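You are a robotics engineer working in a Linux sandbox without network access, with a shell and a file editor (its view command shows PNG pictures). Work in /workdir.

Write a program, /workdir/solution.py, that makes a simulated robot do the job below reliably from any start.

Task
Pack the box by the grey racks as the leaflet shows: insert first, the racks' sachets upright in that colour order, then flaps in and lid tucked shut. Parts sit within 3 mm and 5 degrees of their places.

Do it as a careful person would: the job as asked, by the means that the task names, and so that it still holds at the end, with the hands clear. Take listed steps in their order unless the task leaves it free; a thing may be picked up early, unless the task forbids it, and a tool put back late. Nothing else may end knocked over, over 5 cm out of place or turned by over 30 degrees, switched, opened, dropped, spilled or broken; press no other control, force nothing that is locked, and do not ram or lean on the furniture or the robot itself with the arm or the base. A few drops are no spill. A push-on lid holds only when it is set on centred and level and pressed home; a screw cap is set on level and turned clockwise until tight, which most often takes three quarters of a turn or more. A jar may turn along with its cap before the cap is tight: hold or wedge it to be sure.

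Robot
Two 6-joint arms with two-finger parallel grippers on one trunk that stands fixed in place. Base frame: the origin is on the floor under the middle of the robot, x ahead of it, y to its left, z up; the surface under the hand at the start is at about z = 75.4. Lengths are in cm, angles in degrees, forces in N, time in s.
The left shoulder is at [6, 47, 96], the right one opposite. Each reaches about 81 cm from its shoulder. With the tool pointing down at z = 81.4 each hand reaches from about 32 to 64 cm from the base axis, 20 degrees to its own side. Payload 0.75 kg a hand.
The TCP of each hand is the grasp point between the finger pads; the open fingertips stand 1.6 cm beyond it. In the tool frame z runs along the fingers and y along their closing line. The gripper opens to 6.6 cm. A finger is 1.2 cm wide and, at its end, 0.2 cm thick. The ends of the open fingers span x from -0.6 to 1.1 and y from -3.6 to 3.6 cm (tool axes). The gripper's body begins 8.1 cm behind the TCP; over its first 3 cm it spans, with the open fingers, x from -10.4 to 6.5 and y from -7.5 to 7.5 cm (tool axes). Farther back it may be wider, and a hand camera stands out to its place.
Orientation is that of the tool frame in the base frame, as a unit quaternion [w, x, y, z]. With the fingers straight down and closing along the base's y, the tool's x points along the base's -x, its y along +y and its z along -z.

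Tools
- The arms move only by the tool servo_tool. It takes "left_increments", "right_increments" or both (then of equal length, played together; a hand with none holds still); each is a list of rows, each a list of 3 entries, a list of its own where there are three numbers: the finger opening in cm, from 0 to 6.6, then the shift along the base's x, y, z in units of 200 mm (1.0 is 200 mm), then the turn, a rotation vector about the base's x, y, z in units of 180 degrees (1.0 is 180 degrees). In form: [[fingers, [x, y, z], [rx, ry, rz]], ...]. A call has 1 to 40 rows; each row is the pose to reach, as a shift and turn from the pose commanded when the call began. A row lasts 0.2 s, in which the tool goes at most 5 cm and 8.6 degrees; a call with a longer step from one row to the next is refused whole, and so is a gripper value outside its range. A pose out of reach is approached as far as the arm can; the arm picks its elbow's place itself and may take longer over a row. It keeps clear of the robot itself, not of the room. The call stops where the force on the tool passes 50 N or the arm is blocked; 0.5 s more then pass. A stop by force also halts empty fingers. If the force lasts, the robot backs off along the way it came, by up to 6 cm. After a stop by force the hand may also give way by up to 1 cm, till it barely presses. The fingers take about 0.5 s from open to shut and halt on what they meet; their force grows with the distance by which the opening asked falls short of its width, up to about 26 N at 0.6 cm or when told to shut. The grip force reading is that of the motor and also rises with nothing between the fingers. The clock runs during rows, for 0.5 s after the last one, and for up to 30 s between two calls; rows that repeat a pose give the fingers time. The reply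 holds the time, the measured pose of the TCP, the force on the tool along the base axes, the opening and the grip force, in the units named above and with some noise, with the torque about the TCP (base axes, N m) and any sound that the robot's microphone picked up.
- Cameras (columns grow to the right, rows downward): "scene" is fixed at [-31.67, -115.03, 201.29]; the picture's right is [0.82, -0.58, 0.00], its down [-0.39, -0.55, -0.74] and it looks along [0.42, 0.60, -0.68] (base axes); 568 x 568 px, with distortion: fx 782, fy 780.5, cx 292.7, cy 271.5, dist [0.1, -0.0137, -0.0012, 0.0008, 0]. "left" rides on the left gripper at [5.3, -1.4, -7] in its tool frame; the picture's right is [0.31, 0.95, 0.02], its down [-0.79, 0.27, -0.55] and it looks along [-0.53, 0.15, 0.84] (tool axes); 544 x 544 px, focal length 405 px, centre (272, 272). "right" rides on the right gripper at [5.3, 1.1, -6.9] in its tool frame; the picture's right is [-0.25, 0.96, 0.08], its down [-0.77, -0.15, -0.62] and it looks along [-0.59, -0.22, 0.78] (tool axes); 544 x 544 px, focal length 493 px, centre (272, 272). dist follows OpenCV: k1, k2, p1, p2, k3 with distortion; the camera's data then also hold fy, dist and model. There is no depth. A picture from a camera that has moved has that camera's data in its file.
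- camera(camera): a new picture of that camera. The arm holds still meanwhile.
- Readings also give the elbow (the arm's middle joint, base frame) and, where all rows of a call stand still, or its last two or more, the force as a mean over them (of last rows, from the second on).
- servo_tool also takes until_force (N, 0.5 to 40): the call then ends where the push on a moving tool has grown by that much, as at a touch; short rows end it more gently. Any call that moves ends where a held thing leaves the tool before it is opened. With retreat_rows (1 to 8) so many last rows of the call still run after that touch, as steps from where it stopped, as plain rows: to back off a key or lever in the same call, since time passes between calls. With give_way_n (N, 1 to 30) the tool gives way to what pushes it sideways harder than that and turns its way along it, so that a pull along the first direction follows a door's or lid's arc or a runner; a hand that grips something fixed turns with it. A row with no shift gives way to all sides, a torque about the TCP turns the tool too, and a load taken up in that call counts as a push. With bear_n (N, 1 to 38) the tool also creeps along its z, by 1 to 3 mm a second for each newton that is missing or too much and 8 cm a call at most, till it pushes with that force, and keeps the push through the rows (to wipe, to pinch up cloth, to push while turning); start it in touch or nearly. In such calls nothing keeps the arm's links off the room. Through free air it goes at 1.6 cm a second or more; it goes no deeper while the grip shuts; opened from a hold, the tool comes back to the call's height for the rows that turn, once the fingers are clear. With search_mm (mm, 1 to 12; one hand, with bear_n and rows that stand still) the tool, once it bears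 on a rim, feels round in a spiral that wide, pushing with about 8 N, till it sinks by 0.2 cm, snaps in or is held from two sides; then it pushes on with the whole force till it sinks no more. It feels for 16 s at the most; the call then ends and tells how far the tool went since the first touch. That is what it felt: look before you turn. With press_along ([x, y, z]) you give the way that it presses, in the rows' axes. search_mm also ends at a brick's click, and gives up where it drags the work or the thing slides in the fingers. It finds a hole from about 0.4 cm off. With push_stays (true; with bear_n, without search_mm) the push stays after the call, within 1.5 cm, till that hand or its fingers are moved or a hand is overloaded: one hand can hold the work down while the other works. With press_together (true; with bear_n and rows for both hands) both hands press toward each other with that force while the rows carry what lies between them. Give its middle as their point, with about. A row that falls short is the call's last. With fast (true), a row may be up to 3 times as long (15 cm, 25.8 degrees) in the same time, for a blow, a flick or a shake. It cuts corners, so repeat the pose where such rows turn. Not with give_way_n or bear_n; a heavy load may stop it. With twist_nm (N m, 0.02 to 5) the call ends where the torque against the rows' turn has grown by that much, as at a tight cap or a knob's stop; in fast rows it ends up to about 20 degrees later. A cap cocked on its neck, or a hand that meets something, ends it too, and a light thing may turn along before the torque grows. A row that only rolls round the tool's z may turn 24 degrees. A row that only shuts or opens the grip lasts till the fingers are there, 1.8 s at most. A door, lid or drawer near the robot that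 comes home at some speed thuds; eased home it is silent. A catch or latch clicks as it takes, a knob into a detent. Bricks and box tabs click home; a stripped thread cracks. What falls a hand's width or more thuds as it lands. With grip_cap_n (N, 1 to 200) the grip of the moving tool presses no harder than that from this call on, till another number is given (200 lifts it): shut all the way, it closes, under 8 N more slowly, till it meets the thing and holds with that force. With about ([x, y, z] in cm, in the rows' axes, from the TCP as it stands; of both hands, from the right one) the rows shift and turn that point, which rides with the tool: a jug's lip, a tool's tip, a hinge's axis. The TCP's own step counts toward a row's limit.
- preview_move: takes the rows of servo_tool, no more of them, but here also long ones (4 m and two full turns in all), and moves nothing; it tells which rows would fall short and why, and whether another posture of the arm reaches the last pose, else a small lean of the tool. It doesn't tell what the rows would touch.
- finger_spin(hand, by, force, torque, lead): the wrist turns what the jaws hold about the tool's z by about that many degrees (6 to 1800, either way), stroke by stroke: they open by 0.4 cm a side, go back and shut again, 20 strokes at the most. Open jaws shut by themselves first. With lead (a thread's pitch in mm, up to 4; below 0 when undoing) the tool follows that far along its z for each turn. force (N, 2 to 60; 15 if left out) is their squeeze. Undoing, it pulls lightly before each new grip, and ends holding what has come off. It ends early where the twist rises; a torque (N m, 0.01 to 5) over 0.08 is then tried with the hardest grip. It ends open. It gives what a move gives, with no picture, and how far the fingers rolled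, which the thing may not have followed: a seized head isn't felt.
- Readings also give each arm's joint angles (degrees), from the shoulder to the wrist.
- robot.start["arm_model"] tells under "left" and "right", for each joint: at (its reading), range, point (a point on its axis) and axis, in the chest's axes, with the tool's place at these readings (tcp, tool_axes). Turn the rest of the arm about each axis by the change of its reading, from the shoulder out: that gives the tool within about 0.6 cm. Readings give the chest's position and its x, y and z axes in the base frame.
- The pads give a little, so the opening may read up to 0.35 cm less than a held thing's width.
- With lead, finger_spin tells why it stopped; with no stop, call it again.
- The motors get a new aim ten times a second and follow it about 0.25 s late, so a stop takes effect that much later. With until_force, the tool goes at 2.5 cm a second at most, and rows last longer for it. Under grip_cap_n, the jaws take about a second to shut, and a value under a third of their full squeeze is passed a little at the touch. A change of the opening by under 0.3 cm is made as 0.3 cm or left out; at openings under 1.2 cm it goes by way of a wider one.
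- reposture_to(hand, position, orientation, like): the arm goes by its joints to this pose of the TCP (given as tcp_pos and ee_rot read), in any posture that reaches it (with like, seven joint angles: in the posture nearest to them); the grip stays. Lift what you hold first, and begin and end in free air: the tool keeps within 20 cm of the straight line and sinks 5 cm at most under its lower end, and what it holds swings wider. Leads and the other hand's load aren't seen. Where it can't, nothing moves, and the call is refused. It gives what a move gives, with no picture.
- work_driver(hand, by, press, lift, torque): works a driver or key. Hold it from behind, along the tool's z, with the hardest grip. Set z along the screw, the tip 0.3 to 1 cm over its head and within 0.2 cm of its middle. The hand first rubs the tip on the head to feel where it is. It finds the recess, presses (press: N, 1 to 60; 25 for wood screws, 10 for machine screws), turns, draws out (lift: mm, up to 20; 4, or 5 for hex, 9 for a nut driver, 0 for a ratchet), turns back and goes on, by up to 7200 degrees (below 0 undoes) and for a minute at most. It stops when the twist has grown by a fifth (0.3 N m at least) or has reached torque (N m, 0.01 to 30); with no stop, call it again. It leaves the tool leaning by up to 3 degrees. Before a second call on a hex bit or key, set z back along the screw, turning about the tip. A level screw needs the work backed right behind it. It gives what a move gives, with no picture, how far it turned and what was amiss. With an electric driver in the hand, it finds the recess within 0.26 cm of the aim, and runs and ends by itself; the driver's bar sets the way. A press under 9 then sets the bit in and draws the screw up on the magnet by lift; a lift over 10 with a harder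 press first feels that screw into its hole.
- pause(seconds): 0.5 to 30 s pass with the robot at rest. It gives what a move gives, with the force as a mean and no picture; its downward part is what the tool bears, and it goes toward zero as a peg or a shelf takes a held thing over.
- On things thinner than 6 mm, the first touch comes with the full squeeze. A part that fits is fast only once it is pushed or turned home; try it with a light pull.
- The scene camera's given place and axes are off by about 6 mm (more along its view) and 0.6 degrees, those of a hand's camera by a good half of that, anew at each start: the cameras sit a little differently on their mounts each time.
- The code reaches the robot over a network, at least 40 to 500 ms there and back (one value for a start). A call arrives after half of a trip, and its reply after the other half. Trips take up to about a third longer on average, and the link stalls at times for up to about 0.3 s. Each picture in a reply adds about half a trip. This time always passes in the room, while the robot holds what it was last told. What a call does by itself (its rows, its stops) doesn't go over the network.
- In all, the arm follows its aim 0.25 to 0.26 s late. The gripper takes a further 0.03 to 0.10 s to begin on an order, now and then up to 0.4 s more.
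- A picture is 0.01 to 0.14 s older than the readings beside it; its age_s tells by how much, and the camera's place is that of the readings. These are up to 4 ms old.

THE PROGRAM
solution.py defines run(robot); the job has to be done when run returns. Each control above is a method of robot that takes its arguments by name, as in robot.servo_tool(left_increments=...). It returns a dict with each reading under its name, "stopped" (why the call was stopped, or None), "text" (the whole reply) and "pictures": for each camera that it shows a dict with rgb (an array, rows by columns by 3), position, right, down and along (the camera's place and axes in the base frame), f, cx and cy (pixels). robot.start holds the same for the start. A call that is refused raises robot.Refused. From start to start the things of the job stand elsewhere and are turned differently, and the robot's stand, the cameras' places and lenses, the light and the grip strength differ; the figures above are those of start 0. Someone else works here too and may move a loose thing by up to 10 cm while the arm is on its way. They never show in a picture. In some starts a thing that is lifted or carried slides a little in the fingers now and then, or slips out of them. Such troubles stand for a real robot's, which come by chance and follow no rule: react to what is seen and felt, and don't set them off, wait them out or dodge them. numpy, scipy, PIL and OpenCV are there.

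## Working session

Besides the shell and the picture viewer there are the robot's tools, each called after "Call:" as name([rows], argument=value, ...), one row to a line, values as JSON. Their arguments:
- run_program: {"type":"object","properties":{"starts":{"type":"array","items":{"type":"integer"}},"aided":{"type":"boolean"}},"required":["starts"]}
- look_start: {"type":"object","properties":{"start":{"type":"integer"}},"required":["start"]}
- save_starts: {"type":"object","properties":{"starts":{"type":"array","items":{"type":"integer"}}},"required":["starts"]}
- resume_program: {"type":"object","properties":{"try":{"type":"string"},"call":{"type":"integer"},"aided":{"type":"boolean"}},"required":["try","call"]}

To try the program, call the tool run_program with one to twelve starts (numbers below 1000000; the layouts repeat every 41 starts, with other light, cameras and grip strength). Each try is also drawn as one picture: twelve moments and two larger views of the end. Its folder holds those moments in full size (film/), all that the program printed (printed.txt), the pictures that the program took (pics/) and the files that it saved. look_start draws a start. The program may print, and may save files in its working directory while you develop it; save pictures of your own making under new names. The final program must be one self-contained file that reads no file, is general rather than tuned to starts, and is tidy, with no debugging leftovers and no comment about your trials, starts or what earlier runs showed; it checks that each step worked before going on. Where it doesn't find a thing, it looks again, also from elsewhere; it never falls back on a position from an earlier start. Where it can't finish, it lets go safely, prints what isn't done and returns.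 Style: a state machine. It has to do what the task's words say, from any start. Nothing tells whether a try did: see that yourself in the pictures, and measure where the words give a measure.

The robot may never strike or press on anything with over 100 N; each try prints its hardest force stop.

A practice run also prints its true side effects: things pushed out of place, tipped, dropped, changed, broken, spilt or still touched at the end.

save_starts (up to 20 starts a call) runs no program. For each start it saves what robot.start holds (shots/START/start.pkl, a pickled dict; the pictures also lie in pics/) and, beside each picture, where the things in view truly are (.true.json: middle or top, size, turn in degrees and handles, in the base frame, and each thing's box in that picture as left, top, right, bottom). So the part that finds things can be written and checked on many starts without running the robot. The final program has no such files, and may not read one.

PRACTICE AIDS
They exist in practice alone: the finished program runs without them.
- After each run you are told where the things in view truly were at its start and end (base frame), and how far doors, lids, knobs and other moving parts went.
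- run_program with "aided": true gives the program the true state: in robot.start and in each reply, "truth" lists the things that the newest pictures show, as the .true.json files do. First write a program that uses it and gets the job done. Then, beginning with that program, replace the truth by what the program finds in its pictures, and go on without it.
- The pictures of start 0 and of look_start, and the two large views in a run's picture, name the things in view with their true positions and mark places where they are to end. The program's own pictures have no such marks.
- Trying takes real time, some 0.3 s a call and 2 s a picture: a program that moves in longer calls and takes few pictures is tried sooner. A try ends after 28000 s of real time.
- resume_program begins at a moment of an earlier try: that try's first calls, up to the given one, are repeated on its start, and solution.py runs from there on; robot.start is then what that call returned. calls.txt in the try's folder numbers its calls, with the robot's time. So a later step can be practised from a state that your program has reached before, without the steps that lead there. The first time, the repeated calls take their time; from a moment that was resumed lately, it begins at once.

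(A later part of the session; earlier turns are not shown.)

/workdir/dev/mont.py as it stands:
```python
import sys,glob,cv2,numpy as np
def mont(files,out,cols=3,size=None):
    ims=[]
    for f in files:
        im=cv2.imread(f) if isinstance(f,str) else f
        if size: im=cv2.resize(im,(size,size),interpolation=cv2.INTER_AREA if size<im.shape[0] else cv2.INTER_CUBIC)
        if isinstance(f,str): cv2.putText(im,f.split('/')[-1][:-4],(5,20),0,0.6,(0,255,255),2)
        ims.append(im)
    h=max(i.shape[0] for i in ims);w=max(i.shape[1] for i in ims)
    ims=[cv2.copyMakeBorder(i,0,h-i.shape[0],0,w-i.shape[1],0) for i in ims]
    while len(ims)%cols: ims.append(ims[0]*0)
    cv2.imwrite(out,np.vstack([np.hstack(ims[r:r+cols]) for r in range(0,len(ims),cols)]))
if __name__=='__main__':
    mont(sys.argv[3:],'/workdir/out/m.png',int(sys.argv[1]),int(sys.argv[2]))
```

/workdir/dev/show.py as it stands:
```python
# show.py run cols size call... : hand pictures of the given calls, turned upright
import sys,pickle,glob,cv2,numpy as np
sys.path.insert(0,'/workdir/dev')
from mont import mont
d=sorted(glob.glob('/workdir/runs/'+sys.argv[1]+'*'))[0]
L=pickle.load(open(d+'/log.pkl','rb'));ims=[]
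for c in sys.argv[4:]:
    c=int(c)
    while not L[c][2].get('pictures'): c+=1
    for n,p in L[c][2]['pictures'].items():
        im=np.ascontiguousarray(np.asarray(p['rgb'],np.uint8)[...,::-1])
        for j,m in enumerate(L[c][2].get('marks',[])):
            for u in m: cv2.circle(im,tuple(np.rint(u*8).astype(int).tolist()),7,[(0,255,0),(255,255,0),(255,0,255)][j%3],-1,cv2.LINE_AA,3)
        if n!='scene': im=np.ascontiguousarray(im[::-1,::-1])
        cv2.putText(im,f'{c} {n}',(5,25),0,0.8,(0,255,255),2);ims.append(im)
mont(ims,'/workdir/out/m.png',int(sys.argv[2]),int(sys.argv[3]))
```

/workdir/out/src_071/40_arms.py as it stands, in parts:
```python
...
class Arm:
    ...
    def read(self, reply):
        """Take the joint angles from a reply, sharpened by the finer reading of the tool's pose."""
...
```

Call:
run_program(starts=[310,311,312,313,314,315,316,317,318,319,320,321], aided=true)

```text
start 310: the program ran to its end; ended at 1119 s after 570 calls; force stops 0; side effects: none; picture: runs/072_start310/film.png
truly, at the start (base frame, cm): variety box middle [50.1, -0.3, 77.6], turned -87.0 degrees; slotted insert middle [48.9, 21.3, 75.7], turned -82.0 degrees; orange sachet middle [35.5, 14.7, 78.1]; orange sachet middle [42.5, -21.8, 78.1]; lemon sachet middle [43.5, -27.8, 78.1]; lemon sachet middle [44.2, -30.7, 78.1]; apple sachet middle [35.2, 11.7, 78.1]; apple sachet middle [35.7, 17.7, 78.1]; berry sachet middle [44.9, -33.6, 78.1]; berry sachet middle [42.8, -24.8, 78.1]; grape sachet middle [36.0, 20.7, 78.1]; grape sachet middle [36.9, 23.7, 78.1]; leaflet middle [58.9, -33.5, 88.8], turned -86.0 degrees; variety box left dust flap middle [50.1, 7.0, 81.9], turned to 118.0 degrees (shut 0.0, open 150.0); sachet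 rack middle [35.7, 17.7, 75.8], turned -95.0 degrees; variety box right dust flap middle [50.7, -7.6, 81.9], turned to 118.0 degrees (shut 0.0, open 150.0)
truly, at the end (base frame, cm): variety box middle [39.1, -0.9, 77.6], turned -93.0 degrees; slotted insert middle [39.2, -0.9, 75.9], turned -92.0 degrees; orange sachet middle [39.4, 4.7, 77.6]; orange sachet middle [39.3, 3.3, 77.6]; lemon sachet middle [39.3, 2.3, 77.6]; lemon sachet middle [39.4, 0.8, 77.6]; apple sachet middle [39.1, -1.7, 77.6]; apple sachet middle [39.2, -0.2, 77.6]; berry sachet middle [39.2, -3.9, 77.6]; berry sachet middle [39.2, -2.7, 77.6]; grape sachet middle [39.1, -6.3, 77.6]; grape sachet middle [39.0, -5.1, 77.6]; sachet rack middle [35.7, 17.7, 75.8], turned -95.0 degrees; sachet rack middle [43.5, -27.7, 75.8], turned -77.0 degrees; variety box left dust flap middle [39.6, 4.7, 80.8], turned to 0.9 degrees (shut 0.0, open 150.0); variety box tuck flap middle [34.3, -0.7, 80.0], turned to 10.1 degrees (shut 10.0, open 80.0)
truly, parts that move: variety box left dust flap turns from 0 (shut) to 150 (open) degrees: 118 at the start, -0 to 118 on the way, 0.9 at the end; variety box right dust flap turns from 0 (shut) to 150 (open) degrees: 118 at the start, -0 to 118 on the way, 0.9 at the end; variety box tuck flap turns from 10 (shut) to 80 (open) degrees: 62 at the start, -12 to 74 on the way, 10.1 at the end; variety box lid turns from 0 (shut) to 115 (open) degrees: 115 at the start, -0 to 115.7 on the way, -0 at the end; rear open box tuck flap turns from 10 (shut) to 80 (open) degrees: 62 at the start, 62 to 62 on the way, 62 at the end
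take_sachet: the left hand was stopped: stopped in row 4 (left hand): the held thing left the tool; the commanded pose is now the measured one
The box is packed and shut.

start 311: the program ran to its end; ended at 975 s after 516 calls; force stops 0; side effects: none; picture: runs/072_start311/film.png
truly, at the start (base frame, cm): variety box middle [45.7, -2.2, 79.0], turned -59.0 degrees; slotted insert middle [47.4, 19.9, 77.1], turned -94.0 degrees; orange sachet middle [33.6, 21.2, 79.5]; orange sachet middle [35.5, -21.6, 79.5]; lemon sachet middle [36.1, -30.7, 79.5]; lemon sachet middle [35.9, 15.5, 79.5]; apple sachet middle [36.0, 12.3, 79.5]; apple sachet middle [33.0, 24.2, 79.5]; berry sachet middle [34.9, 18.4, 79.5]; berry sachet middle [35.3, -18.5, 79.5]; grape sachet middle [35.9, -27.7, 79.5]; grape sachet middle [35.0, -24.7, 79.5]; variety box left dust flap middle [42.1, 4.3, 83.4], turned to 118.0 degrees (shut 0.0, open 150.0); variety box tuck flap middle [53.5, 2.6, 92.4], turned to 62.0 degrees (shut 10.0, open 80.0); variety box lid middle [51.9, 1.6, 87.0], turned to 115.0 degrees (shut 0.0, open 115.0); sachet rack middle [34.9, 18.4, 77.2], turned -72.0 degrees
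truly, at the end (base frame, cm): variety box middle [37.8, -1.8, 79.0], turned -90.0 degrees; slotted insert middle [37.9, -1.9, 77.3], turned -90.0 degrees; orange sachet middle [37.9, 3.7, 79.0]; orange sachet middle [37.7, 2.4, 79.0]; lemon sachet middle [37.7, -0.1, 79.0]; lemon sachet middle [38.0, 1.2, 79.0]; apple sachet middle [37.8, -2.5, 79.0]; apple sachet middle [37.8, -1.1, 79.0]; berry sachet middle [37.9, -3.8, 79.0]; berry sachet middle [37.8, -5.2, 79.0]; grape sachet middle [37.8, -7.4, 79.0]; grape sachet middle [37.9, -6.2, 79.0]; leaflet middle [50.4, -35.0, 90.5], turned -92.0 degrees; sachet rack middle [34.9, 18.4, 77.2], turned -72.0 degrees; sachet rack middle [35.7, -24.6, 77.2], turned -86.0 degrees; variety box left dust flap middle [38.1, 3.9, 82.3], turned to 0.9 degrees (shut 0.0, open 150.0)
truly, parts that move: variety box left dust flap turns from 0 (shut) to 150 (open) degrees: 118 at the start, -0 to 118 on the way, 0.9 at the end; variety box tuck flap turns from 10 (shut) to 80 (open) degrees: 62 at the start, -5.8 to 63 on the way, 10 at the end; variety box lid turns from 0 (shut) to 115 (open) degrees: 115 at the start, -0 to 115.6 on the way, -0 at the end; variety box right dust flap turns from 0 (shut) to 150 (open) degrees: 118 at the start, -0 to 118 on the way, 0.9 at the end
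The box is packed and shut.

start 312: the program ran to its end; ended at 777 s after 472 calls; force stops 0; side effects: none; picture: runs/072_start312/film.png
truly, at the start (base frame, cm): variety box middle [40.2, 0.8, 79.0], turned -93.0 degrees; slotted insert middle [50.6, 18.2, 77.1], turned -110.0 degrees; orange sachet middle [37.3, -18.8, 79.5]; orange sachet middle [33.7, 16.0, 79.5]; lemon sachet middle [38.1, -24.9, 79.5]; lemon sachet middle [33.1, 18.9, 79.5]; apple sachet middle [34.4, 13.0, 79.5]; apple sachet middle [31.7, 24.8, 79.5]; berry sachet middle [37.2, -15.8, 79.5]; berry sachet middle [37.2, -12.8, 79.5]; grape sachet middle [37.3, -21.9, 79.5]; grape sachet middle [32.4, 21.9, 79.5]; variety box right dust flap middle [40.0, -6.6, 83.3], turned to 118.0 degrees (shut 0.0, open 150.0); variety box tuck flap middle [49.3, 0.2, 92.3], turned to 62.0 degrees (shut 10.0, open 80.0); variety box left dust flap middle [40.9, 8.1, 83.3], turned to 118.0 degrees (shut 0.0, open 150.0); variety box lid middle [47.4, 0.3, 87.0], turned to 115.0 degrees (shut 0.0, open 115.0)
truly, at the end (base frame, cm): variety box middle [36.7, 0.5, 79.0], turned -91.0 degrees; slotted insert middle [36.9, 0.4, 77.3], turned -91.0 degrees; orange sachet middle [36.9, 4.7, 79.0]; orange sachet middle [36.9, 6.2, 79.0]; lemon sachet middle [36.9, 2.4, 79.0]; lemon sachet middle [37.0, 3.6, 79.0]; apple sachet middle [36.8, -0.3, 79.0]; apple sachet middle [36.8, 1.0, 79.0]; berry sachet middle [36.7, -2.6, 79.0]; berry sachet middle [36.7, -1.4, 79.0]; grape sachet middle [36.6, -5.1, 79.0]; grape sachet middle [36.7, -3.9, 79.0]; sachet rack middle [33.1, 18.9, 77.2], turned -77.0 degrees; sachet rack middle [37.3, -18.8, 77.2], turned -89.0 degrees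; variety box left dust flap middle [37.1, 6.1, 82.2], turned to 0.9 degrees (shut 0.0, open 150.0); variety box right dust flap middle [36.9, -5.1, 82.2], turned to 0.9 degrees (shut 0.0, open 150.0)
truly, parts that move: variety box right dust flap turns from 0 (shut) to 150 (open) degrees: 118 at the start, -0 to 118 on the way, 0.9 at the end; variety box tuck flap turns from 10 (shut) to 80 (open) degrees: 62 at the start, -0.6 to 79.9 on the way, 10 at the end; variety box left dust flap turns from 0 (shut) to 150 (open) degrees: 118 at the start, -0 to 118 on the way, 0.9 at the end; variety box lid turns from 0 (shut) to 115 (open) degrees: 115 at the start, -0 to 115.2 on the way, -0 at the end
The box is packed and shut.

start 313: the program ran to its end; ended at 1130 s after 526 calls; force stops 0; side effects: none; picture: runs/072_start313/film.png
truly, at the start (base frame, cm): variety box middle [46.4, -2.1, 77.9], turned -77.0 degrees; slotted insert middle [59.5, 19.7, 76.0], turned -6.0 degrees; orange sachet middle [44.0, 13.2, 78.4]; orange sachet middle [45.6, 22.3, 78.4]; lemon sachet middle [45.7, 15.9, 78.4]; lemon sachet middle [40.0, -20.1, 78.4]; apple sachet middle [43.5, 10.1, 78.4]; apple sachet middle [39.2, -26.2, 78.4]; berry sachet middle [41.0, -17.1, 78.4]; berry sachet middle [39.6, -23.1, 78.4]; grape sachet middle [41.4, -14.0, 78.4]; grape sachet middle [45.0, 19.3, 78.4]; variety box right dust flap middle [48.4, -9.4, 82.4], turned to 118.0 degrees (shut 0.0, open 150.0); sachet rack middle [40.0, -20.1, 76.1], turned -97.0 degrees; variety box tuck flap middle [55.5, 0.0, 91.6], turned to 62.0 degrees (shut 10.0, open 80.0); variety box left dust flap middle [45.0, 5.3, 82.4], turned to 118.0 degrees (shut 0.0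, open 150.0)
truly, at the end (base frame, cm): variety box middle [40.8, -1.5, 77.9], turned -87.0 degrees; slotted insert middle [40.9, -1.5, 76.2], turned 92.0 degrees; orange sachet middle [40.6, 2.8, 77.9]; orange sachet middle [40.7, 4.3, 78.0]; lemon sachet middle [40.6, 1.6, 78.0]; lemon sachet middle [40.8, 0.5, 78.0]; apple sachet middle [41.0, -0.8, 78.0]; apple sachet middle [41.0, -2.3, 78.0]; berry sachet middle [41.0, -3.6, 77.9]; berry sachet middle [41.0, -4.6, 77.9]; grape sachet middle [41.2, -7.1, 77.9]; grape sachet middle [41.2, -5.8, 77.9]; sachet rack middle [40.0, -20.1, 76.1], turned -97.0 degrees; variety box left dust flap middle [40.8, 4.2, 81.2], turned to 0.9 degrees (shut 0.0, open 150.0); sachet rack middle [44.5, 16.2, 76.1], turned -100.0 degrees; variety box right dust flap middle [41.4, -7.3, 81.2], turned to 0.9 degrees (shut 0.0, open 150.0)
truly, parts that move: variety box right dust flap turns from 0 (shut) to 150 (open) degrees: 118 at the start, -0 to 131.9 on the way, 0.9 at the end; variety box tuck flap turns from 10 (shut) to 80 (open) degrees: 62 at the start, 3.3 to 66.7 on the way, 10 at the end; variety box left dust flap turns from 0 (shut) to 150 (open) degrees: 118 at the start, -0 to 118 on the way, 0.9 at the end; variety box lid turns from 0 (shut) to 115 (open) degrees: 115 at the start, -0 to 115.4 on the way, -0 at the end
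take_insert: the insert isn't under the hand
The box is packed and shut.

start 314: the program ran to its end; ended at 877 s after 483 calls; force stops 0; side effects: none; picture: runs/072_start314/film.png
truly, at the start (base frame, cm): variety box middle [44.1, -2.4, 77.4], turned -90.0 degrees; slotted insert middle [51.6, 14.0, 75.5], turned 91.0 degrees; orange sachet middle [35.3, -23.4, 77.9]; orange sachet middle [37.1, 12.3, 77.9]; lemon sachet middle [39.4, 18.3, 77.9]; lemon sachet middle [35.4, -26.6, 77.9]; apple sachet middle [35.4, -29.7, 77.9]; apple sachet middle [35.2, -20.3, 77.9]; berry sachet middle [38.4, 15.3, 77.9]; berry sachet middle [35.5, -32.8, 77.9]; grape sachet middle [41.0, 24.5, 77.9]; grape sachet middle [38.7, 21.6, 77.9]; variety box left dust flap middle [44.3, 5.3, 81.9], turned to 118.0 degrees (shut 0.0, open 150.0); variety box tuck flap middle [53.5, -2.3, 91.2], turned to 62.0 degrees (shut 10.0, open 80.0); variety box lid middle [51.6, -2.3, 85.7], turned to 115.0 degrees (shut 0.0, open 115.0); leaflet middle [52.1, -33.0, 88.6], turned -92.0 degrees
truly, at the end (base frame, cm): variety box middle [37.1, -1.6, 77.4], turned -93.0 degrees; slotted insert middle [36.9, -1.7, 75.7], turned 87.0 degrees; orange sachet middle [37.1, 2.9, 77.5]; orange sachet middle [37.3, 4.2, 77.5]; lemon sachet middle [37.2, 1.5, 77.5]; lemon sachet middle [37.2, 0.3, 77.5]; apple sachet middle [36.9, -2.2, 77.5]; apple sachet middle [37.0, -1.0, 77.5]; berry sachet middle [36.8, -3.7, 77.5]; berry sachet middle [36.9, -4.8, 77.5]; grape sachet middle [36.8, -6.1, 77.5]; grape sachet middle [36.7, -7.5, 77.5]; sachet rack middle [34.9, -26.6, 75.6], turned -87.0 degrees; sachet rack middle [38.8, 18.4, 75.6], turned -98.0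 degrees; leaflet middle [52.1, -33.0, 88.6], turned -92.0 degrees; variety box left dust flap middle [37.6, 4.2, 80.8], turned to 0.9 degrees (shut 0.0, open 150.0)
truly, parts that move: variety box left dust flap turns from 0 (shut) to 150 (open) degrees: 118 at the start, -0 to 119.3 on the way, 0.9 at the end; variety box tuck flap turns from 10 (shut) to 80 (open) degrees: 62 at the start, 0.8 to 68 on the way, 10 at the end; variety box lid turns from 0 (shut) to 115 (open) degrees: 115 at the start, -0 to 115.5 on the way, -0 at the end; variety box right dust flap turns from 0 (shut) to 150 (open) degrees: 118 at the start, -0 to 118 on the way, 0.9 at the end
The box is packed and shut.

start 315: the program ran to its end; ended at 995 s after 520 calls; force stops 0; side effects: none; picture: runs/072_start315/film.png
truly, at the start (base frame, cm): variety box middle [41.8, 5.6, 78.2], turned -46.0 degrees; slotted insert middle [48.6, 22.8, 76.3], turned -88.0 degrees; orange sachet middle [37.5, 20.1, 78.7]; orange sachet middle [31.7, -11.8, 78.7]; lemon sachet middle [36.5, 29.0, 78.7]; lemon sachet middle [31.6, -20.8, 78.7]; apple sachet middle [37.2, 23.1, 78.7]; apple sachet middle [37.7, 26.1, 78.7]; berry sachet middle [36.2, 32.0, 78.7]; berry sachet middle [31.6, -14.8, 78.7]; grape sachet middle [31.6, -23.8, 78.7]; grape sachet middle [31.6, -17.8, 78.7]; variety box tuck flap middle [48.3, 11.9, 91.4], turned to 62.0 degrees (shut 10.0, open 80.0); leaflet middle [45.1, -26.0, 89.4], turned -95.0 degrees; variety box left dust flap middle [37.0, 11.1, 82.5], turned to 118.0 degrees (shut 0.0, open 150.0); variety box lid middle [47.0, 10.6, 86.1], turned to 115.0 degrees (shut 0.0, open 115.0)
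truly, at the end (base frame, cm): variety box middle [33.5, 1.5, 78.2], turned -91.0 degrees; slotted insert middle [33.5, 1.6, 76.5], turned -90.0 degrees; orange sachet middle [33.6, 7.0, 78.2]; orange sachet middle [33.6, 5.8, 78.2]; lemon sachet middle [33.4, 4.5, 78.2]; lemon sachet middle [33.5, 3.5, 78.2]; apple sachet middle [33.4, 0.9, 78.2]; apple sachet middle [33.4, 2.2, 78.2]; berry sachet middle [33.5, -0.2, 78.2]; berry sachet middle [33.4, -1.5, 78.2]; grape sachet middle [33.3, -3.9, 78.2]; grape sachet middle [33.4, -2.6, 78.2]; leaflet middle [45.1, -26.0, 89.4], turned -95.0 degrees; sachet rack middle [31.3, -17.9, 76.4], turned -90.0 degrees; sachet rack middle [36.9, 26.0, 76.4], turned -83.0 degrees; variety box right dust flap middle [33.7, -4.0, 81.4], turned to 0.9 degrees (shut 0.0, open 150.0)
truly, parts that move: variety box tuck flap turns from 10 (shut) to 80 (open) degrees: 62 at the start, -12 to 66.5 on the way, 10 at the end; variety box left dust flap turns from 0 (shut) to 150 (open) degrees: 118 at the start, -0 to 118 on the way, 0.9 at the end; variety box lid turns from 0 (shut) to 115 (open) degrees: 115 at the start, -0 to 115.8 on the way, -0 at the end; variety box right dust flap turns from 0 (shut) to 150 (open) degrees: 118 at the start, -0 to 118 on the way, 0.9 at the end
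survey: the right hand has no room for a view
The box is packed and shut.

start 316: the program ran to its end; ended at 887 s after 498 calls; force stops 0; side effects: none; picture: runs/072_start316/film.png
truly, at the start (base frame, cm): variety box middle [42.9, 1.5, 77.8], turned -122.0 degrees; slotted insert middle [49.8, 22.4, 75.8], turned -98.0 degrees; orange sachet middle [29.3, -9.4, 78.3]; orange sachet middle [37.8, 28.0, 78.3]; lemon sachet middle [28.3, -21.8, 78.3]; lemon sachet middle [38.3, 31.1, 78.3]; apple sachet middle [37.6, 21.8, 78.3]; apple sachet middle [37.8, 24.9, 78.3]; berry sachet middle [39.3, 34.1, 78.3]; berry sachet middle [28.5, -18.7, 78.3]; grape sachet middle [29.0, -12.5, 78.3]; grape sachet middle [28.8, -15.6, 78.3]; variety box tuck flap middle [50.8, -3.5, 91.5], turned to 62.0 degrees (shut 10.0, open 80.0); variety box right dust flap middle [39.1, -5.1, 82.2], turned to 118.0 degrees (shut 0.0, open 150.0); variety box lid middle [49.2, -2.5, 86.0], turned to 115.0 degrees (shut 0.0, open 115.0); variety box left dust flap middle [47.2, 7.7, 82.2], turned to 118.0 degrees (shut 0.0, open 150.0)
truly, at the end (base frame, cm): variety box middle [30.5, 2.4, 77.8], turned -95.0 degrees; slotted insert middle [30.5, 2.3, 76.0], turned -95.0 degrees; orange sachet middle [30.8, 6.6, 77.8]; orange sachet middle [30.9, 8.1, 77.8]; lemon sachet middle [30.6, 4.1, 77.8]; lemon sachet middle [30.8, 5.5, 77.8]; apple sachet middle [30.5, 1.5, 77.8]; apple sachet middle [30.6, 2.9, 77.8]; berry sachet middle [30.2, 0.4, 77.8]; berry sachet middle [30.3, -1.0, 77.8]; grape sachet middle [30.1, -2.0, 77.8]; grape sachet middle [30.1, -3.4, 77.8]; sachet rack middle [28.8, -15.6, 75.9], turned -95.0 degrees; leaflet middle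 [48.2, -30.4, 89.3], turned -96.0 degrees; variety box right dust flap middle [30.3, -3.4, 81.1], turned to 0.9 degrees (shut 0.0, open 150.0); sachet rack middle [38.1, 28.0, 75.9], turned -94.0 degrees
truly, parts that move: variety box tuck flap turns from 10 (shut) to 80 (open) degrees: 62 at the start, -2.9 to 69.6 on the way, 10 at the end; variety box right dust flap turns from 0 (shut) to 150 (open) degrees: 118 at the start, -0 to 121.3 on the way, 0.9 at the end; variety box lid turns from 0 (shut) to 115 (open) degrees: 115 at the start, -0 to 115.6 on the way, -0 at the end; variety box left dust flap turns from 0 (shut) to 150 (open) degrees: 118 at the start, -0 to 118 on the way, 0.9 at the end
take_insert: the insert isn't under the hand
The box is packed and shut.

start 317: the program ran to its end; ended at 771 s after 482 calls; force stops 0; side effects: none; picture: runs/072_start317/film.png
truly, at the start (base frame, cm): variety box middle [48.3, -3.4, 78.2], turned -77.0 degrees; slotted insert middle [50.6, 16.9, 76.2], turned 106.0 degrees; orange sachet middle [38.4, 12.9, 78.7]; orange sachet middle [35.0, 18.2, 78.7]; lemon sachet middle [42.5, -19.8, 78.7]; lemon sachet middle [42.4, -22.9, 78.7]; apple sachet middle [37.2, 15.8, 78.7]; apple sachet middle [40.5, 10.3, 78.7]; berry sachet middle [36.3, 22.3, 78.7]; berry sachet middle [43.0, -29.2, 78.7]; grape sachet middle [42.3, -16.6, 78.7]; grape sachet middle [42.8, -26.1, 78.7]; variety box right dust flap middle [50.3, -10.8, 82.7], turned to 118.0 degrees (shut 0.0, open 150.0); sachet rack middle [42.6, -22.9, 76.3], turned -87.0 degrees; sachet rack middle [37.2, 15.8, 76.3], turned -67.0 degrees; variety box left dust flap middle [46.9, 4.1, 82.7], turned to 118.0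 degrees (shut 0.0, open 150.0)
truly, at the end (base frame, cm): variety box middle [41.9, -2.3, 78.2], turned -85.0 degrees; slotted insert middle [42.0, -2.3, 76.4], turned 95.0 degrees; orange sachet middle [41.7, 2.1, 78.2]; orange sachet middle [41.6, 3.4, 78.2]; lemon sachet middle [41.6, 0.8, 78.2]; lemon sachet middle [41.7, -0.3, 78.2]; apple sachet middle [41.8, -1.5, 78.2]; apple sachet middle [42.0, -2.9, 78.2]; berry sachet middle [42.2, -4.3, 78.2]; berry sachet middle [42.2, -5.4, 78.2]; grape sachet middle [42.4, -6.6, 78.2]; grape sachet middle [42.5, -8.0, 78.2]; sachet rack middle [37.2, 15.8, 76.3], turned -67.0 degrees; sachet rack middle [42.6, -22.9, 76.3], turned -87.0 degrees; variety box left dust flap middle [41.7, 3.5, 81.5], turned to 0.9 degrees (shut 0.0, open 150.0); leaflet middle [57.9, -32.8, 89.8], turned -82.0 degrees
truly, parts that move: variety box right dust flap turns from 0 (shut) to 150 (open) degrees: 118 at the start, -0 to 118 on the way, 0.9 at the end; variety box left dust flap turns from 0 (shut) to 150 (open) degrees: 118 at the start, -0 to 140.2 on the way, 0.9 at the end; variety box tuck flap turns from 10 (shut) to 80 (open) degrees: 62 at the start, -3.6 to 72.2 on the way, 10 at the end; variety box lid turns from 0 (shut) to 115 (open) degrees: 115 at the start, -0 to 115.4 on the way, -0 at the end
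The box is packed and shut.

start 318: the program ran to its end; ended at 786 s after 476 calls; force stops 0; side effects: none; picture: runs/072_start318/film.png
truly, at the start (base frame, cm): variety box middle [38.4, 3.7, 77.7], turned -109.0 degrees; slotted insert middle [50.4, 20.6, 75.7], turned -94.0 degrees; orange sachet middle [32.3, -21.8, 78.2]; orange sachet middle [38.0, 28.2, 78.2]; lemon sachet middle [37.3, 15.4, 78.2]; lemon sachet middle [33.0, -12.3, 78.2]; apple sachet middle [32.2, -25.0, 78.2]; apple sachet middle [32.4, -15.4, 78.2]; berry sachet middle [37.6, 25.0, 78.2]; berry sachet middle [36.5, 18.7, 78.2]; grape sachet middle [37.3, 21.8, 78.2]; grape sachet middle [32.4, -18.6, 78.2]; variety box right dust flap middle [36.1, -3.8, 82.3], turned to 118.0 degrees (shut 0.0, open 150.0); variety box tuck flap middle [47.4, 0.5, 91.8], turned to 62.0 degrees (shut 10.0, open 80.0); variety box lid middle [45.6, 1.2, 86.1], turned to 115.0 degrees (shut 0.0, open 115.0); variety box left dust flap middle [41.2, 10.9, 82.3], turned to 118.0 degrees (shut 0.0, open 150.0)
truly, at the end (base frame, cm): variety box middle [35.9, -0.1, 77.7], turned -89.0 degrees; slotted insert middle [35.9, -0.1, 75.9], turned -89.0 degrees; orange sachet middle [35.8, 4.4, 77.8]; orange sachet middle [35.7, 5.7, 77.8]; lemon sachet middle [36.0, 3.1, 77.8]; lemon sachet middle [36.0, 2.0, 77.8]; apple sachet middle [36.0, -0.9, 77.8]; apple sachet middle [35.9, 0.5, 77.8]; berry sachet middle [36.0, -2.0, 77.8]; berry sachet middle [35.9, -3.5, 77.8]; grape sachet middle [36.0, -4.5, 77.8]; grape sachet middle [36.0, -6.0, 77.8]; sachet rack middle [32.4, -18.6, 75.8], turned -91.0 degrees; sachet rack middle [37.3, 21.8, 75.8], turned -96.0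 degrees; leaflet middle [51.7, -32.0, 89.3], turned -105.0 degrees; variety box right dust flap middle [36.2, -6.0, 81.1], turned to 0.9 degrees (shut 0.0, open 150.0)
truly, parts that move: variety box right dust flap turns from 0 (shut) to 150 (open) degrees: 118 at the start, -0 to 118 on the way, 0.9 at the end; variety box tuck flap turns from 10 (shut) to 80 (open) degrees: 62 at the start, 0.8 to 72 on the way, 9.9 at the end; variety box lid turns from 0 (shut) to 115 (open) degrees: 115 at the start, -0 to 115.8 on the way, -0 at the end; variety box left dust flap turns from 0 (shut) to 150 (open) degrees: 118 at the start, -0 to 129.5 on the way, 0.9 at the end
The box is packed and shut.

start 319: the program ran to its end; ended at 922 s after 521 calls; force stops 0; side effects: none; picture: runs/072_start319/film.png
truly, at the start (base frame, cm): variety box middle [44.8, -1.9, 77.6], turned -106.0 degrees; slotted insert middle [54.0, 25.2, 75.7], turned -75.0 degrees; orange sachet middle [39.9, 18.7, 78.1]; orange sachet middle [48.0, -19.8, 78.1]; lemon sachet middle [49.1, -25.9, 78.1]; lemon sachet middle [39.1, 28.0, 78.1]; apple sachet middle [39.6, 21.8, 78.1]; apple sachet middle [47.5, -16.8, 78.1]; berry sachet middle [38.2, 31.0, 78.1]; berry sachet middle [46.9, -13.7, 78.1]; grape sachet middle [39.4, 24.9, 78.1]; grape sachet middle [48.5, -22.9, 78.1]; variety box left dust flap middle [47.1, 5.3, 82.0], turned to 118.0 degrees (shut 0.0, open 150.0); variety box right dust flap middle [43.1, -9.2, 82.0], turned to 118.0 degrees (shut 0.0, open 150.0); variety box tuck flap middle [53.8, -4.4, 91.3], turned to 62.0 degrees (shut 10.0, open 80.0); variety box lid middle [52.0, -3.9, 85.8], turned to 115.0 degrees (shut 0.0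, open 115.0)
truly, at the end (base frame, cm): variety box middle [40.3, 0.5, 77.6], turned -87.0 degrees; slotted insert middle [40.5, 0.5, 75.9], turned -87.0 degrees; orange sachet middle [40.0, 6.2, 77.6]; orange sachet middle [40.1, 5.0, 77.6]; lemon sachet middle [40.4, 2.5, 77.6]; lemon sachet middle [40.1, 3.7, 77.6]; apple sachet middle [40.4, 1.1, 77.6]; apple sachet middle [40.5, -0.1, 77.6]; berry sachet middle [40.5, -1.4, 77.6]; berry sachet middle [40.6, -2.5, 77.6]; grape sachet middle [40.7, -3.9, 77.6]; grape sachet middle [40.7, -5.1, 77.6]; sachet rack middle [39.4, 24.9, 75.8], turned -85.0 degrees; variety box right dust flap middle [41.0, -5.2, 80.9], turned to 0.9 degrees (shut 0.0, open 150.0); sachet rack middle [48.0, -19.8, 75.8], turned -80.0 degrees; variety box left dust flap middle [40.3, 6.3, 80.9], turned to 0.9 degrees (shut 0.0, open 150.0)
truly, parts that move: variety box left dust flap turns from 0 (shut) to 150 (open) degrees: 118 at the start, -0 to 118 on the way, 0.9 at the end; variety box right dust flap turns from 0 (shut) to 150 (open) degrees: 118 at the start, -0 to 118 on the way, 0.9 at the end; variety box tuck flap turns from 10 (shut) to 80 (open) degrees: 62 at the start, -4.6 to 80 on the way, 10.1 at the end; variety box lid turns from 0 (shut) to 115 (open) degrees: 115 at the start, -0 to 115.6 on the way, -0 at the end
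The box is packed and shut.

start 320: the program ran to its end; ended at 930 s after 544 calls; force stops 0; side effects: none; picture: runs/072_start320/film.png
truly, at the start (base frame, cm): variety box middle [49.7, 11.3, 78.7], turned -78.0 degrees; slotted insert middle [53.8, 31.4, 76.8], turned -86.0 degrees; orange sachet middle [38.2, 34.2, 79.2]; orange sachet middle [38.5, -12.3, 79.2]; lemon sachet middle [38.9, 28.2, 79.2]; lemon sachet middle [38.0, -18.4, 79.2]; apple sachet middle [38.5, 37.3, 79.2]; apple sachet middle [38.9, -6.2, 79.2]; berry sachet middle [38.6, 31.2, 79.2]; berry sachet middle [39.7, -9.3, 79.2]; grape sachet middle [40.2, 25.3, 79.2]; grape sachet middle [38.2, -15.4, 79.2]; variety box left dust flap middle [48.4, 18.6, 83.1], turned to 118.0 degrees (shut 0.0, open 150.0); variety box tuck flap middle [58.6, 13.2, 92.1], turned to 62.0 degrees (shut 10.0, open 80.0); variety box lid middle [56.8, 12.8, 86.7], turned to 115.0 degrees (shut 0.0, open 115.0); sachet rack middle [38.5, -12.3, 76.9], turned -94.0 degrees
truly, at the end (base frame, cm): variety box middle [40.2, 5.0, 78.7], turned -73.0 degrees; slotted insert middle [40.3, 5.1, 77.0], turned -73.0 degrees; orange sachet middle [38.6, 10.7, 78.8]; orange sachet middle [39.1, 9.4, 78.8]; lemon sachet middle [39.4, 8.2, 78.8]; lemon sachet middle [39.8, 6.8, 78.8]; apple sachet middle [40.1, 5.8, 78.8]; apple sachet middle [40.7, 4.5, 78.7]; berry sachet middle [40.9, 3.3, 78.8]; berry sachet middle [41.3, 2.2, 78.8]; grape sachet middle [41.5, 1.0, 78.8]; grape sachet middle [41.9, -0.2, 78.8]; sachet rack middle [38.6, 31.2, 76.9], turned -83.0 degrees; sachet rack middle [38.5, -12.3, 76.9], turned -94.0 degrees; variety box right dust flap middle [42.0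, -0.3, 82.0], turned to 0.9 degrees (shut 0.0, open 150.0); variety box tuck flap middle [35.5, 3.6, 81.2], turned to 10.0 degrees (shut 10.0, open 80.0)
truly, parts that move: variety box left dust flap turns from 0 (shut) to 150 (open) degrees: 118 at the start, -0 to 124.8 on the way, 0.9 at the end; variety box tuck flap turns from 10 (shut) to 80 (open) degrees: 62 at the start, -6.3 to 65.7 on the way, 10 at the end; variety box lid turns from 0 (shut) to 115 (open) degrees: 115 at the start, -0 to 115.4 on the way, -0 at the end; variety box right dust flap turns from 0 (shut) to 150 (open) degrees: 118 at the start, -0 to 118 on the way, 0.9 at the end
The box is packed and shut.

start 321: the program ran to its end; ended at 934 s after 525 calls; force stops 0; side effects: none; picture: runs/072_start321/film.png
truly, at the start (base frame, cm): variety box middle [43.5, -2.7, 78.8], turned -86.0 degrees; slotted insert middle [47.8, 19.9, 76.9], turned -78.0 degrees; orange sachet middle [31.9, -20.9, 79.3]; orange sachet middle [31.6, -14.9, 79.3]; lemon sachet middle [31.4, 8.0, 79.3]; lemon sachet middle [31.2, 11.0, 79.3]; apple sachet middle [31.0, 14.0, 79.3]; apple sachet middle [32.0, -23.9, 79.3]; berry sachet middle [30.9, 17.0, 79.3]; berry sachet middle [32.3, -17.9, 79.3]; grape sachet middle [31.5, 5.0, 79.3]; grape sachet middle [32.4, -11.9, 79.3]; variety box left dust flap middle [43.2, 4.6, 83.1], turned to 118.0 degrees (shut 0.0, open 150.0); variety box tuck flap middle [52.4, -2.1, 92.1], turned to 62.0 degrees (shut 10.0, open 80.0); variety box lid middle [50.6, -2.2, 86.7], turned to 115.0 degrees (shut 0.0, open 115.0); leaflet middle [50.2, -34.5, 91.0], turned -87.0 degrees
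truly, at the end (base frame, cm): variety box middle [42.6, -0.5, 78.8], turned -88.0 degrees; slotted insert middle [42.7, -0.6, 77.1], turned -88.0 degrees; orange sachet middle [42.5, 3.6, 78.9]; orange sachet middle [42.6, 4.8, 78.9]; lemon sachet middle [42.8, 1.2, 78.9]; lemon sachet middle [42.5, 2.4, 78.9]; apple sachet middle [42.6, -0.1, 78.9]; apple sachet middle [42.7, -1.2, 78.9]; berry sachet middle [42.7, -2.6, 78.9]; berry sachet middle [42.7, -3.5, 78.9]; grape sachet middle [42.9, -4.8, 78.9]; grape sachet middle [42.9, -6.0, 78.9]; sachet rack middle [31.2, 11.0, 77.0], turned -87.0 degrees; sachet rack middle [31.8, -17.9, 77.0], turned -87.0 degrees; leaflet middle [50.2, -34.5, 91.0], turned -87.0 degrees; variety box left dust flap middle [42.7, 5.1, 82.0], turned to 0.9 degrees (shut 0.0, open 150.0)
truly, parts that move: variety box left dust flap turns from 0 (shut) to 150 (open) degrees: 118 at the start, -0 to 122.7 on the way, 0.9 at the end; variety box tuck flap turns from 10 (shut) to 80 (open) degrees: 62 at the start, 1.2 to 67.3 on the way, 10 at the end; variety box lid turns from 0 (shut) to 115 (open) degrees: 115 at the start, -0 to 115.4 on the way, -0 at the end; variety box right dust flap turns from 0 (shut) to 150 (open) degrees: 118 at the start, -0 to 118 on the way, 0.9 at the end
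The box is packed and shut.
```

```bash
cd /workdir && cp -r src out/src_072; python3 dev/judge.py 072; python3 dev/acc.py 072 2>&1 | tail -8 | cut -c1-200
```

```text
310 OK  max x 0.28 y -0.18 r 0.32 ang [ 1  1  0 10] place_box:13 take_sachet:11 set_sachet:12 recover:1 seek_sachet:1 retake_sachet:2 STOPPED:1
311 OK  max x 0.20 y -0.25 r 0.25 ang [ 1  1  0 10] place_box:12 set_sachet:11 retake_sachet:1
312 OK  max x 0.25 y -0.18 r 0.25 ang [ 1  1  0 10] place_box:12
313 OK  max x 0.24 y -0.19 r 0.26 ang [ 1  1  0 10] place_box:14 take_insert:3 recover:1 set_sachet:11 retake_sachet:1
314 OK  max x -0.24 y -0.18 r 0.28 ang [ 1  1  0 10] place_box:12
315 OK  max x -0.15 y 0.21 r 0.21 ang [ 1  1  0 10] survey:2 recover:1 place_box:12 set_sachet:11 retake_sachet:1
316 OK  max x -0.12 y -0.26 r 0.27 ang [ 1  1  0 10] place_box:14 slide_box:2 take_insert:3 recover:1
317 OK  max x 0.20 y 0.17 r 0.21 ang [ 1  1  0 10] place_box:12
318 OK  max x 0.16 y 0.20 r 0.22 ang [ 1  1  0 10] place_box:12
319 OK  max x 0.20 y 0.18 r 0.23 ang [ 1  1  0 10] place_box:13 take_insert:2 set_insert:2 return_insert:1 seek_insert:1 RELIFT:1
320 BAD max x 0.33 y 0.29 r 0.34 ang [ 1  1  0 10] place_box:12 set_sachet:11 retake_sachet:1 check_lid:4 tuck_lid:2
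321 OK  max x 0.26 y -0.25 r 0.32 ang [ 1  1  0 10] place_box:12 set_sachet:11 retake_sachet:1 RELIFT:1
mean [ 0.06 -0.01  0.04] std [0.11 0.12 0.05]
insert x mean [0.04 0.05 0.03 0.03 0.03 0.03 0.02 0.02 0.02 0.01 0.04 0.03 0.03 0.07] 
          std [0.08 0.06 0.11 0.1  0.07 0.09 0.1  0.08 0.08 0.08 0.08 0.11 0.08 0.1 ]
sachet x when set 0.02 0.09 | 0.04 0.08 | 0.03 0.09 | 0.04 0.09 | 0.05 0.11 end by slot [0.05 0.02 0.03 0.08 0.04 0.08 0.05 0.07 0.07 0.05]
insert y mean [-0.01 -0.04 -0.05 -0.07 -0.09 -0.1  -0.1  -0.09 -0.09 -0.09 -0.03 -0.05 -0.03 -0.03] 
          std [0.05 0.08 0.09 0.09 0.06 0.07 0.08 0.07 0.07 0.06 0.07 0.06 0.06 0.07]
sachet y when set -0.14 0.12 | -0.03 0.11 | -0.05 0.11 | -0.03 0.11 | -0.01 0.12 end by slot [-0.01 -0.09 -0.05 -0.02  0.   -0.08 -0.05  0.01  0.09  0.06]
r box [0.2  0.22 0.22 0.22 0.23 0.23 0.24 0.26 0.27 0.29 0.34 0.34]
r ins [0.19 0.19 0.2  0.2  0.2  0.21 0.21 0.22 0.23 0.23 0.24 0.25]
```

```bash
cd /workdir && grep -n -B12 -A6 TROUBLE runs/072_start315/notes.txt | cut -c1-130; grep -n -B12 -A3 "== return_insert" runs/072_start319/notes.txt | cut -c1-140
```

```text
1-[0 0s] == survey
2-[3 3s]   rack left 0.84 [37.2 25.2 75.2]
3-[5 6s]   rack left 0.83 [36.6  25.78 75.2 ]
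4-[7 8s]   rack right 0.77 [ 31.8  -17.82  75.2 ]
5-[9 11s]   rack right 0.75 [ 31.8  -17.23  75.2 ]
6-[11 14s]   leaflet 0.71
7-[13 18s]   leaflet again 0.76
8-[15 23s]   leaflet again 0.60
9-[17 26s]   leaflet again 0.60
10:[17 26s] TROUBLE the right hand has no room for a view
11-[17 26s] == recover
12-[17 26s] == survey
13-[20 33s]   rack left 0.85 [37.2 25.2 75.2]
14-[22 36s]   rack left 0.83 [36.6  25.78 75.2 ]
15-[24 38s]   rack right 0.79 [ 31.8  -17.82  75.2 ]
16-[26 41s]   rack right 0.82 [ 31.8  -17.23  75.2 ]
57-[72 130s]   held right 0.88 [ 0.13  0.   -0.03  0.19  0.59 -0.19]
58-[72 130s]   measure box right 0.90 218 [-0.   -0.01  0.01 -0.17  0.01 -0.07] -> [41.03 -0.09 -0.21] z 74.61 k 1.000
59-[72 130s]   CMP insert mine [ 0.26 -0.05 10.93] true-mine [ 0.04  0.05 -0.  ]
60-[73 132s]   settle l 0 [-0.02  0.07 -0.03]
61-[74 132s]   held left 0.83 [-0.12 -0.    0.03 -0.24 -0.59  0.16]
62-[74 132s]   measure box left FAIL -> [41.03 -0.09 -0.21] z 74.61 k 1.000
63-[74 132s]   measure box left FAIL -> [41.03 -0.09 -0.21] z 74.61 k 1.000
64-[75 132s]   held right 0.89 [0.1  0.01 0.11 0.27 0.5  0.03]
65-[75 132s]   measure box right 0.89 176 [-0.01  0.    0.   -0.1  -0.01 -0.03] -> [41.02 -0.09 -0.22] z 74.62 k 1.000
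66-[75 132s]   CMP insert mine [-0.03  0.07  9.16] true-mine [ 0.03  0.03 -0.04]
67-[77 134s]   settle l 0 [-0.08  0.04 -0.01]
68-[79 139s]   RELIFT 9.00 3.62
69:[80 141s] == return_insert
70-[87 160s] == seek_insert
71-[90 164s]   search insert 0.83
72-[92 168s]   search insert 0.81
```

```bash
cd /workdir && sed -n 17,23p runs/072_start315/notes.txt | cut -c1-120; python3 dev/show.py 072_start315 4 400 11 13 15 17; for d in runs/07[012]*; do echo -n "${d##*t}:$(grep -E '  leaflet' $d/notes.txt | awk '{printf " %s",$NF}' | sed 's/0\.//g');  "; done
```

```text
[28 44s]   leaflet 0.76
[30 48s]   leaflet again 0.77
[30 48s]   icons [ 21.97  47.52 104.96 356.44 274.8 ]
[33 55s]   search box 0.88
[35 58s]   search box 0.88
[37 62s]   measure box right 0.88 433 [-0.4   0.15 -0.59 -0.97 -0.67  0.02] -> [41.9   5.94 45.11] z 74.79 k 0.995
[39 66s]   measure box right 0.91 413 [ 0.2   0.88  0.12  0.21 -0.39  0.2 ] -> [41.49  5.74 44.09] z 74.88 k 0.963
255:;  247: 75 88 89;  298: 77 89 82;  300: 80 55 55 54 78;  301: 78 90;  302: 76 91 79;  303: 76 89;  304: 77 84 81;  305: 78 90;  306: 70 87;  307: 76 88;  308: 75 87 75 88 74 75 88 77 75 88 77 75 88 76 75 88 76;  309: 77 64;  310: 74 89 84;  311: 78 87 86;  312: 77 82 90;  313: 82 89;  314: 78 89 88;  315: 71 76 60 60 76 77;  316: 80 90;  317: 72 85 87;  318: 77 83;  319: 77 85 84;  320: 75 87 86;  321: 78 88;  
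```

View /workdir/out/m.png

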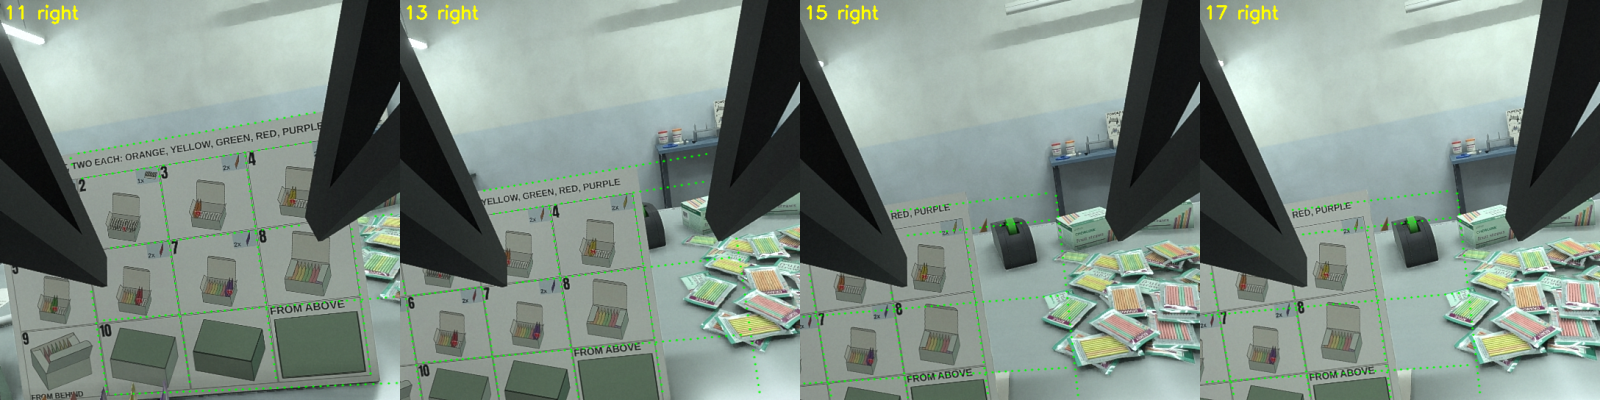

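```bash
cd /workdir && python3 - <<'EOF'
import re
s=open('src/30_vision.py').read()
for n in ('search_shape','icon_hue'):
    print(re.search(r'^def %s.*?(?=^def |\Z)'%n,s,re.S|re.M).group(0))
EOF
grep -n -i "leaflet" src/20_shapes.py; cat dev/resurvey.py
```

```text
def search_shape(picture, shape, T, spans, past=None, tries=12):
    """The best fit of a shape anywhere within the spans round T, and how good it is."""
    there = line_score(picture, shape, 0.25)
    beyond = line_score(picture, past, 0.3) if past else lambda T, offsets: np.zeros(len(offsets))
    changes, _ = scan(lambda *where: there(*where) - 0.3 * beyond(*where), T, spans, 0.8, 6)
    found = []
    while len(changes) and len(found) < tries:
        fit = fit_shape(picture, shape, nudged(T, changes[0]), spread(1, 1, 1.2, 3, 3, 4), (6, 4, 3, 2, 1.2))
        in_view = fit.count / np.sum(~shape.hides(shape.points, inv(fit.pose)[:3, 3]))
        found.append((fit.support - 0.25 * (1 - in_view) - 0.15 * beyond(fit.pose, np.zeros((1, 1, 3)))[0], fit))
        apart = changes - changes[0]
        changes = changes[(norm(apart[:, :3]) > 0.9 + 0.15 * len(found)) | (np.abs(wrap(apart[:, 5])) > 15)]
    quality, fit = max(found, key=lambda item: item[0])
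    return fit, quality



def icon_hue(picture, points):
    """The hue of a small coloured mark that lies among these points (camera axes) on a pale ground, or None."""
    pixels = picture.at(picture.rgb, picture.project(points)) / picture.white
    mark = pixels[np.argsort(pixels.sum(1))[:len(points) // 16]].mean(0) / np.median(pixels, axis=0) ** 0.85
    hue, saturation, value = cv2.cvtColor(mark[None, None], cv2.COLOR_RGB2HSV)[0, 0]
    return hue if saturation > 0.035 and value < 0.88 else None

15:LEAFLET_Y, LEAFLET_TOP, LEAFLET_LEAN = 21.2, 30.6, 15.0
16:LEAFLET_CELL, LEAFLET_ROWS = 10.3, (27.5, 18.5, 9.55)
121:def on_leaflet(points):
122:    """Points on the leaflet's face, given as (to the left, up), in the axes of its foot."""
123:    return apply(rot_y(LEAFLET_LEAN), np.insert(np.asarray(points, float), 0, 0, axis=-1))
126:def leaflet_shape():
127:    edges = [[[left, 0.8], [left, LEAFLET_ROWS[0]]] for left in LEAFLET_CELL * np.arange(-1, 2)]
128:    edges += [[[left, 0], [left, LEAFLET_TOP]] for left in (LEAFLET_Y, -LEAFLET_Y)]
129:    edges += [[[20.5, up], [-20.5, up]] for up in (0, LEAFLET_TOP) + LEAFLET_ROWS]
130:    return Shape(on_leaflet(edges), step=0.8)
165:LEAFLET = leaflet_shape()
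170:# Where the repeating edges of insert and leaflet would go on, had they been counted wrongly.
172:PAST_LEAFLET = Shape(both_sides(on_leaflet([[[23, up], [30, up]] for up in (0,) + LEAFLET_ROWS])), step=1.5)
import sys,re; sys.path.insert(0,'/workdir/dev')
from snap import *
g=load();V='-v' in sys.argv
for d in [d for run in sys.argv[1:] for d in sorted(glob.glob('/workdir/runs/'+run+'*'))]:
  L=pickle.load(open(d+'/log.pkl','rb'))
  class R:
    Refused=RuntimeError;start=L[0][2];i=0
    def nxt(s,n):
        s.i+=1
        assert L[s.i][0]==n,'diverged %d'%s.i
        return L[s.i][2]
    def camera(s,camera):
        r=s.nxt('camera'); assert camera in r['pictures'],'diverged'; return r
    def servo_tool(s,**k): return s.nxt('servo_tool')
  g['_REC']=rec=g['_Rec'](R());job=g['Job'](rec);err=''
  try: job.survey()
  except Exception as e: err=repr(e)
  b=[t for t in L[0][2]['truth'] if t['name']=='variety box'][0]
  if V: print('\n'.join(rec.lines))
  print(d[-12:],[l.split()[5] for l in rec.lines if 'measure box' in l],'k %.3f true %.3f z %.2f true %.1f'%(job.world.scale,b['size'][0]/14,job.world.table,b['foot_top_z'][0]),err,flush=True)
```

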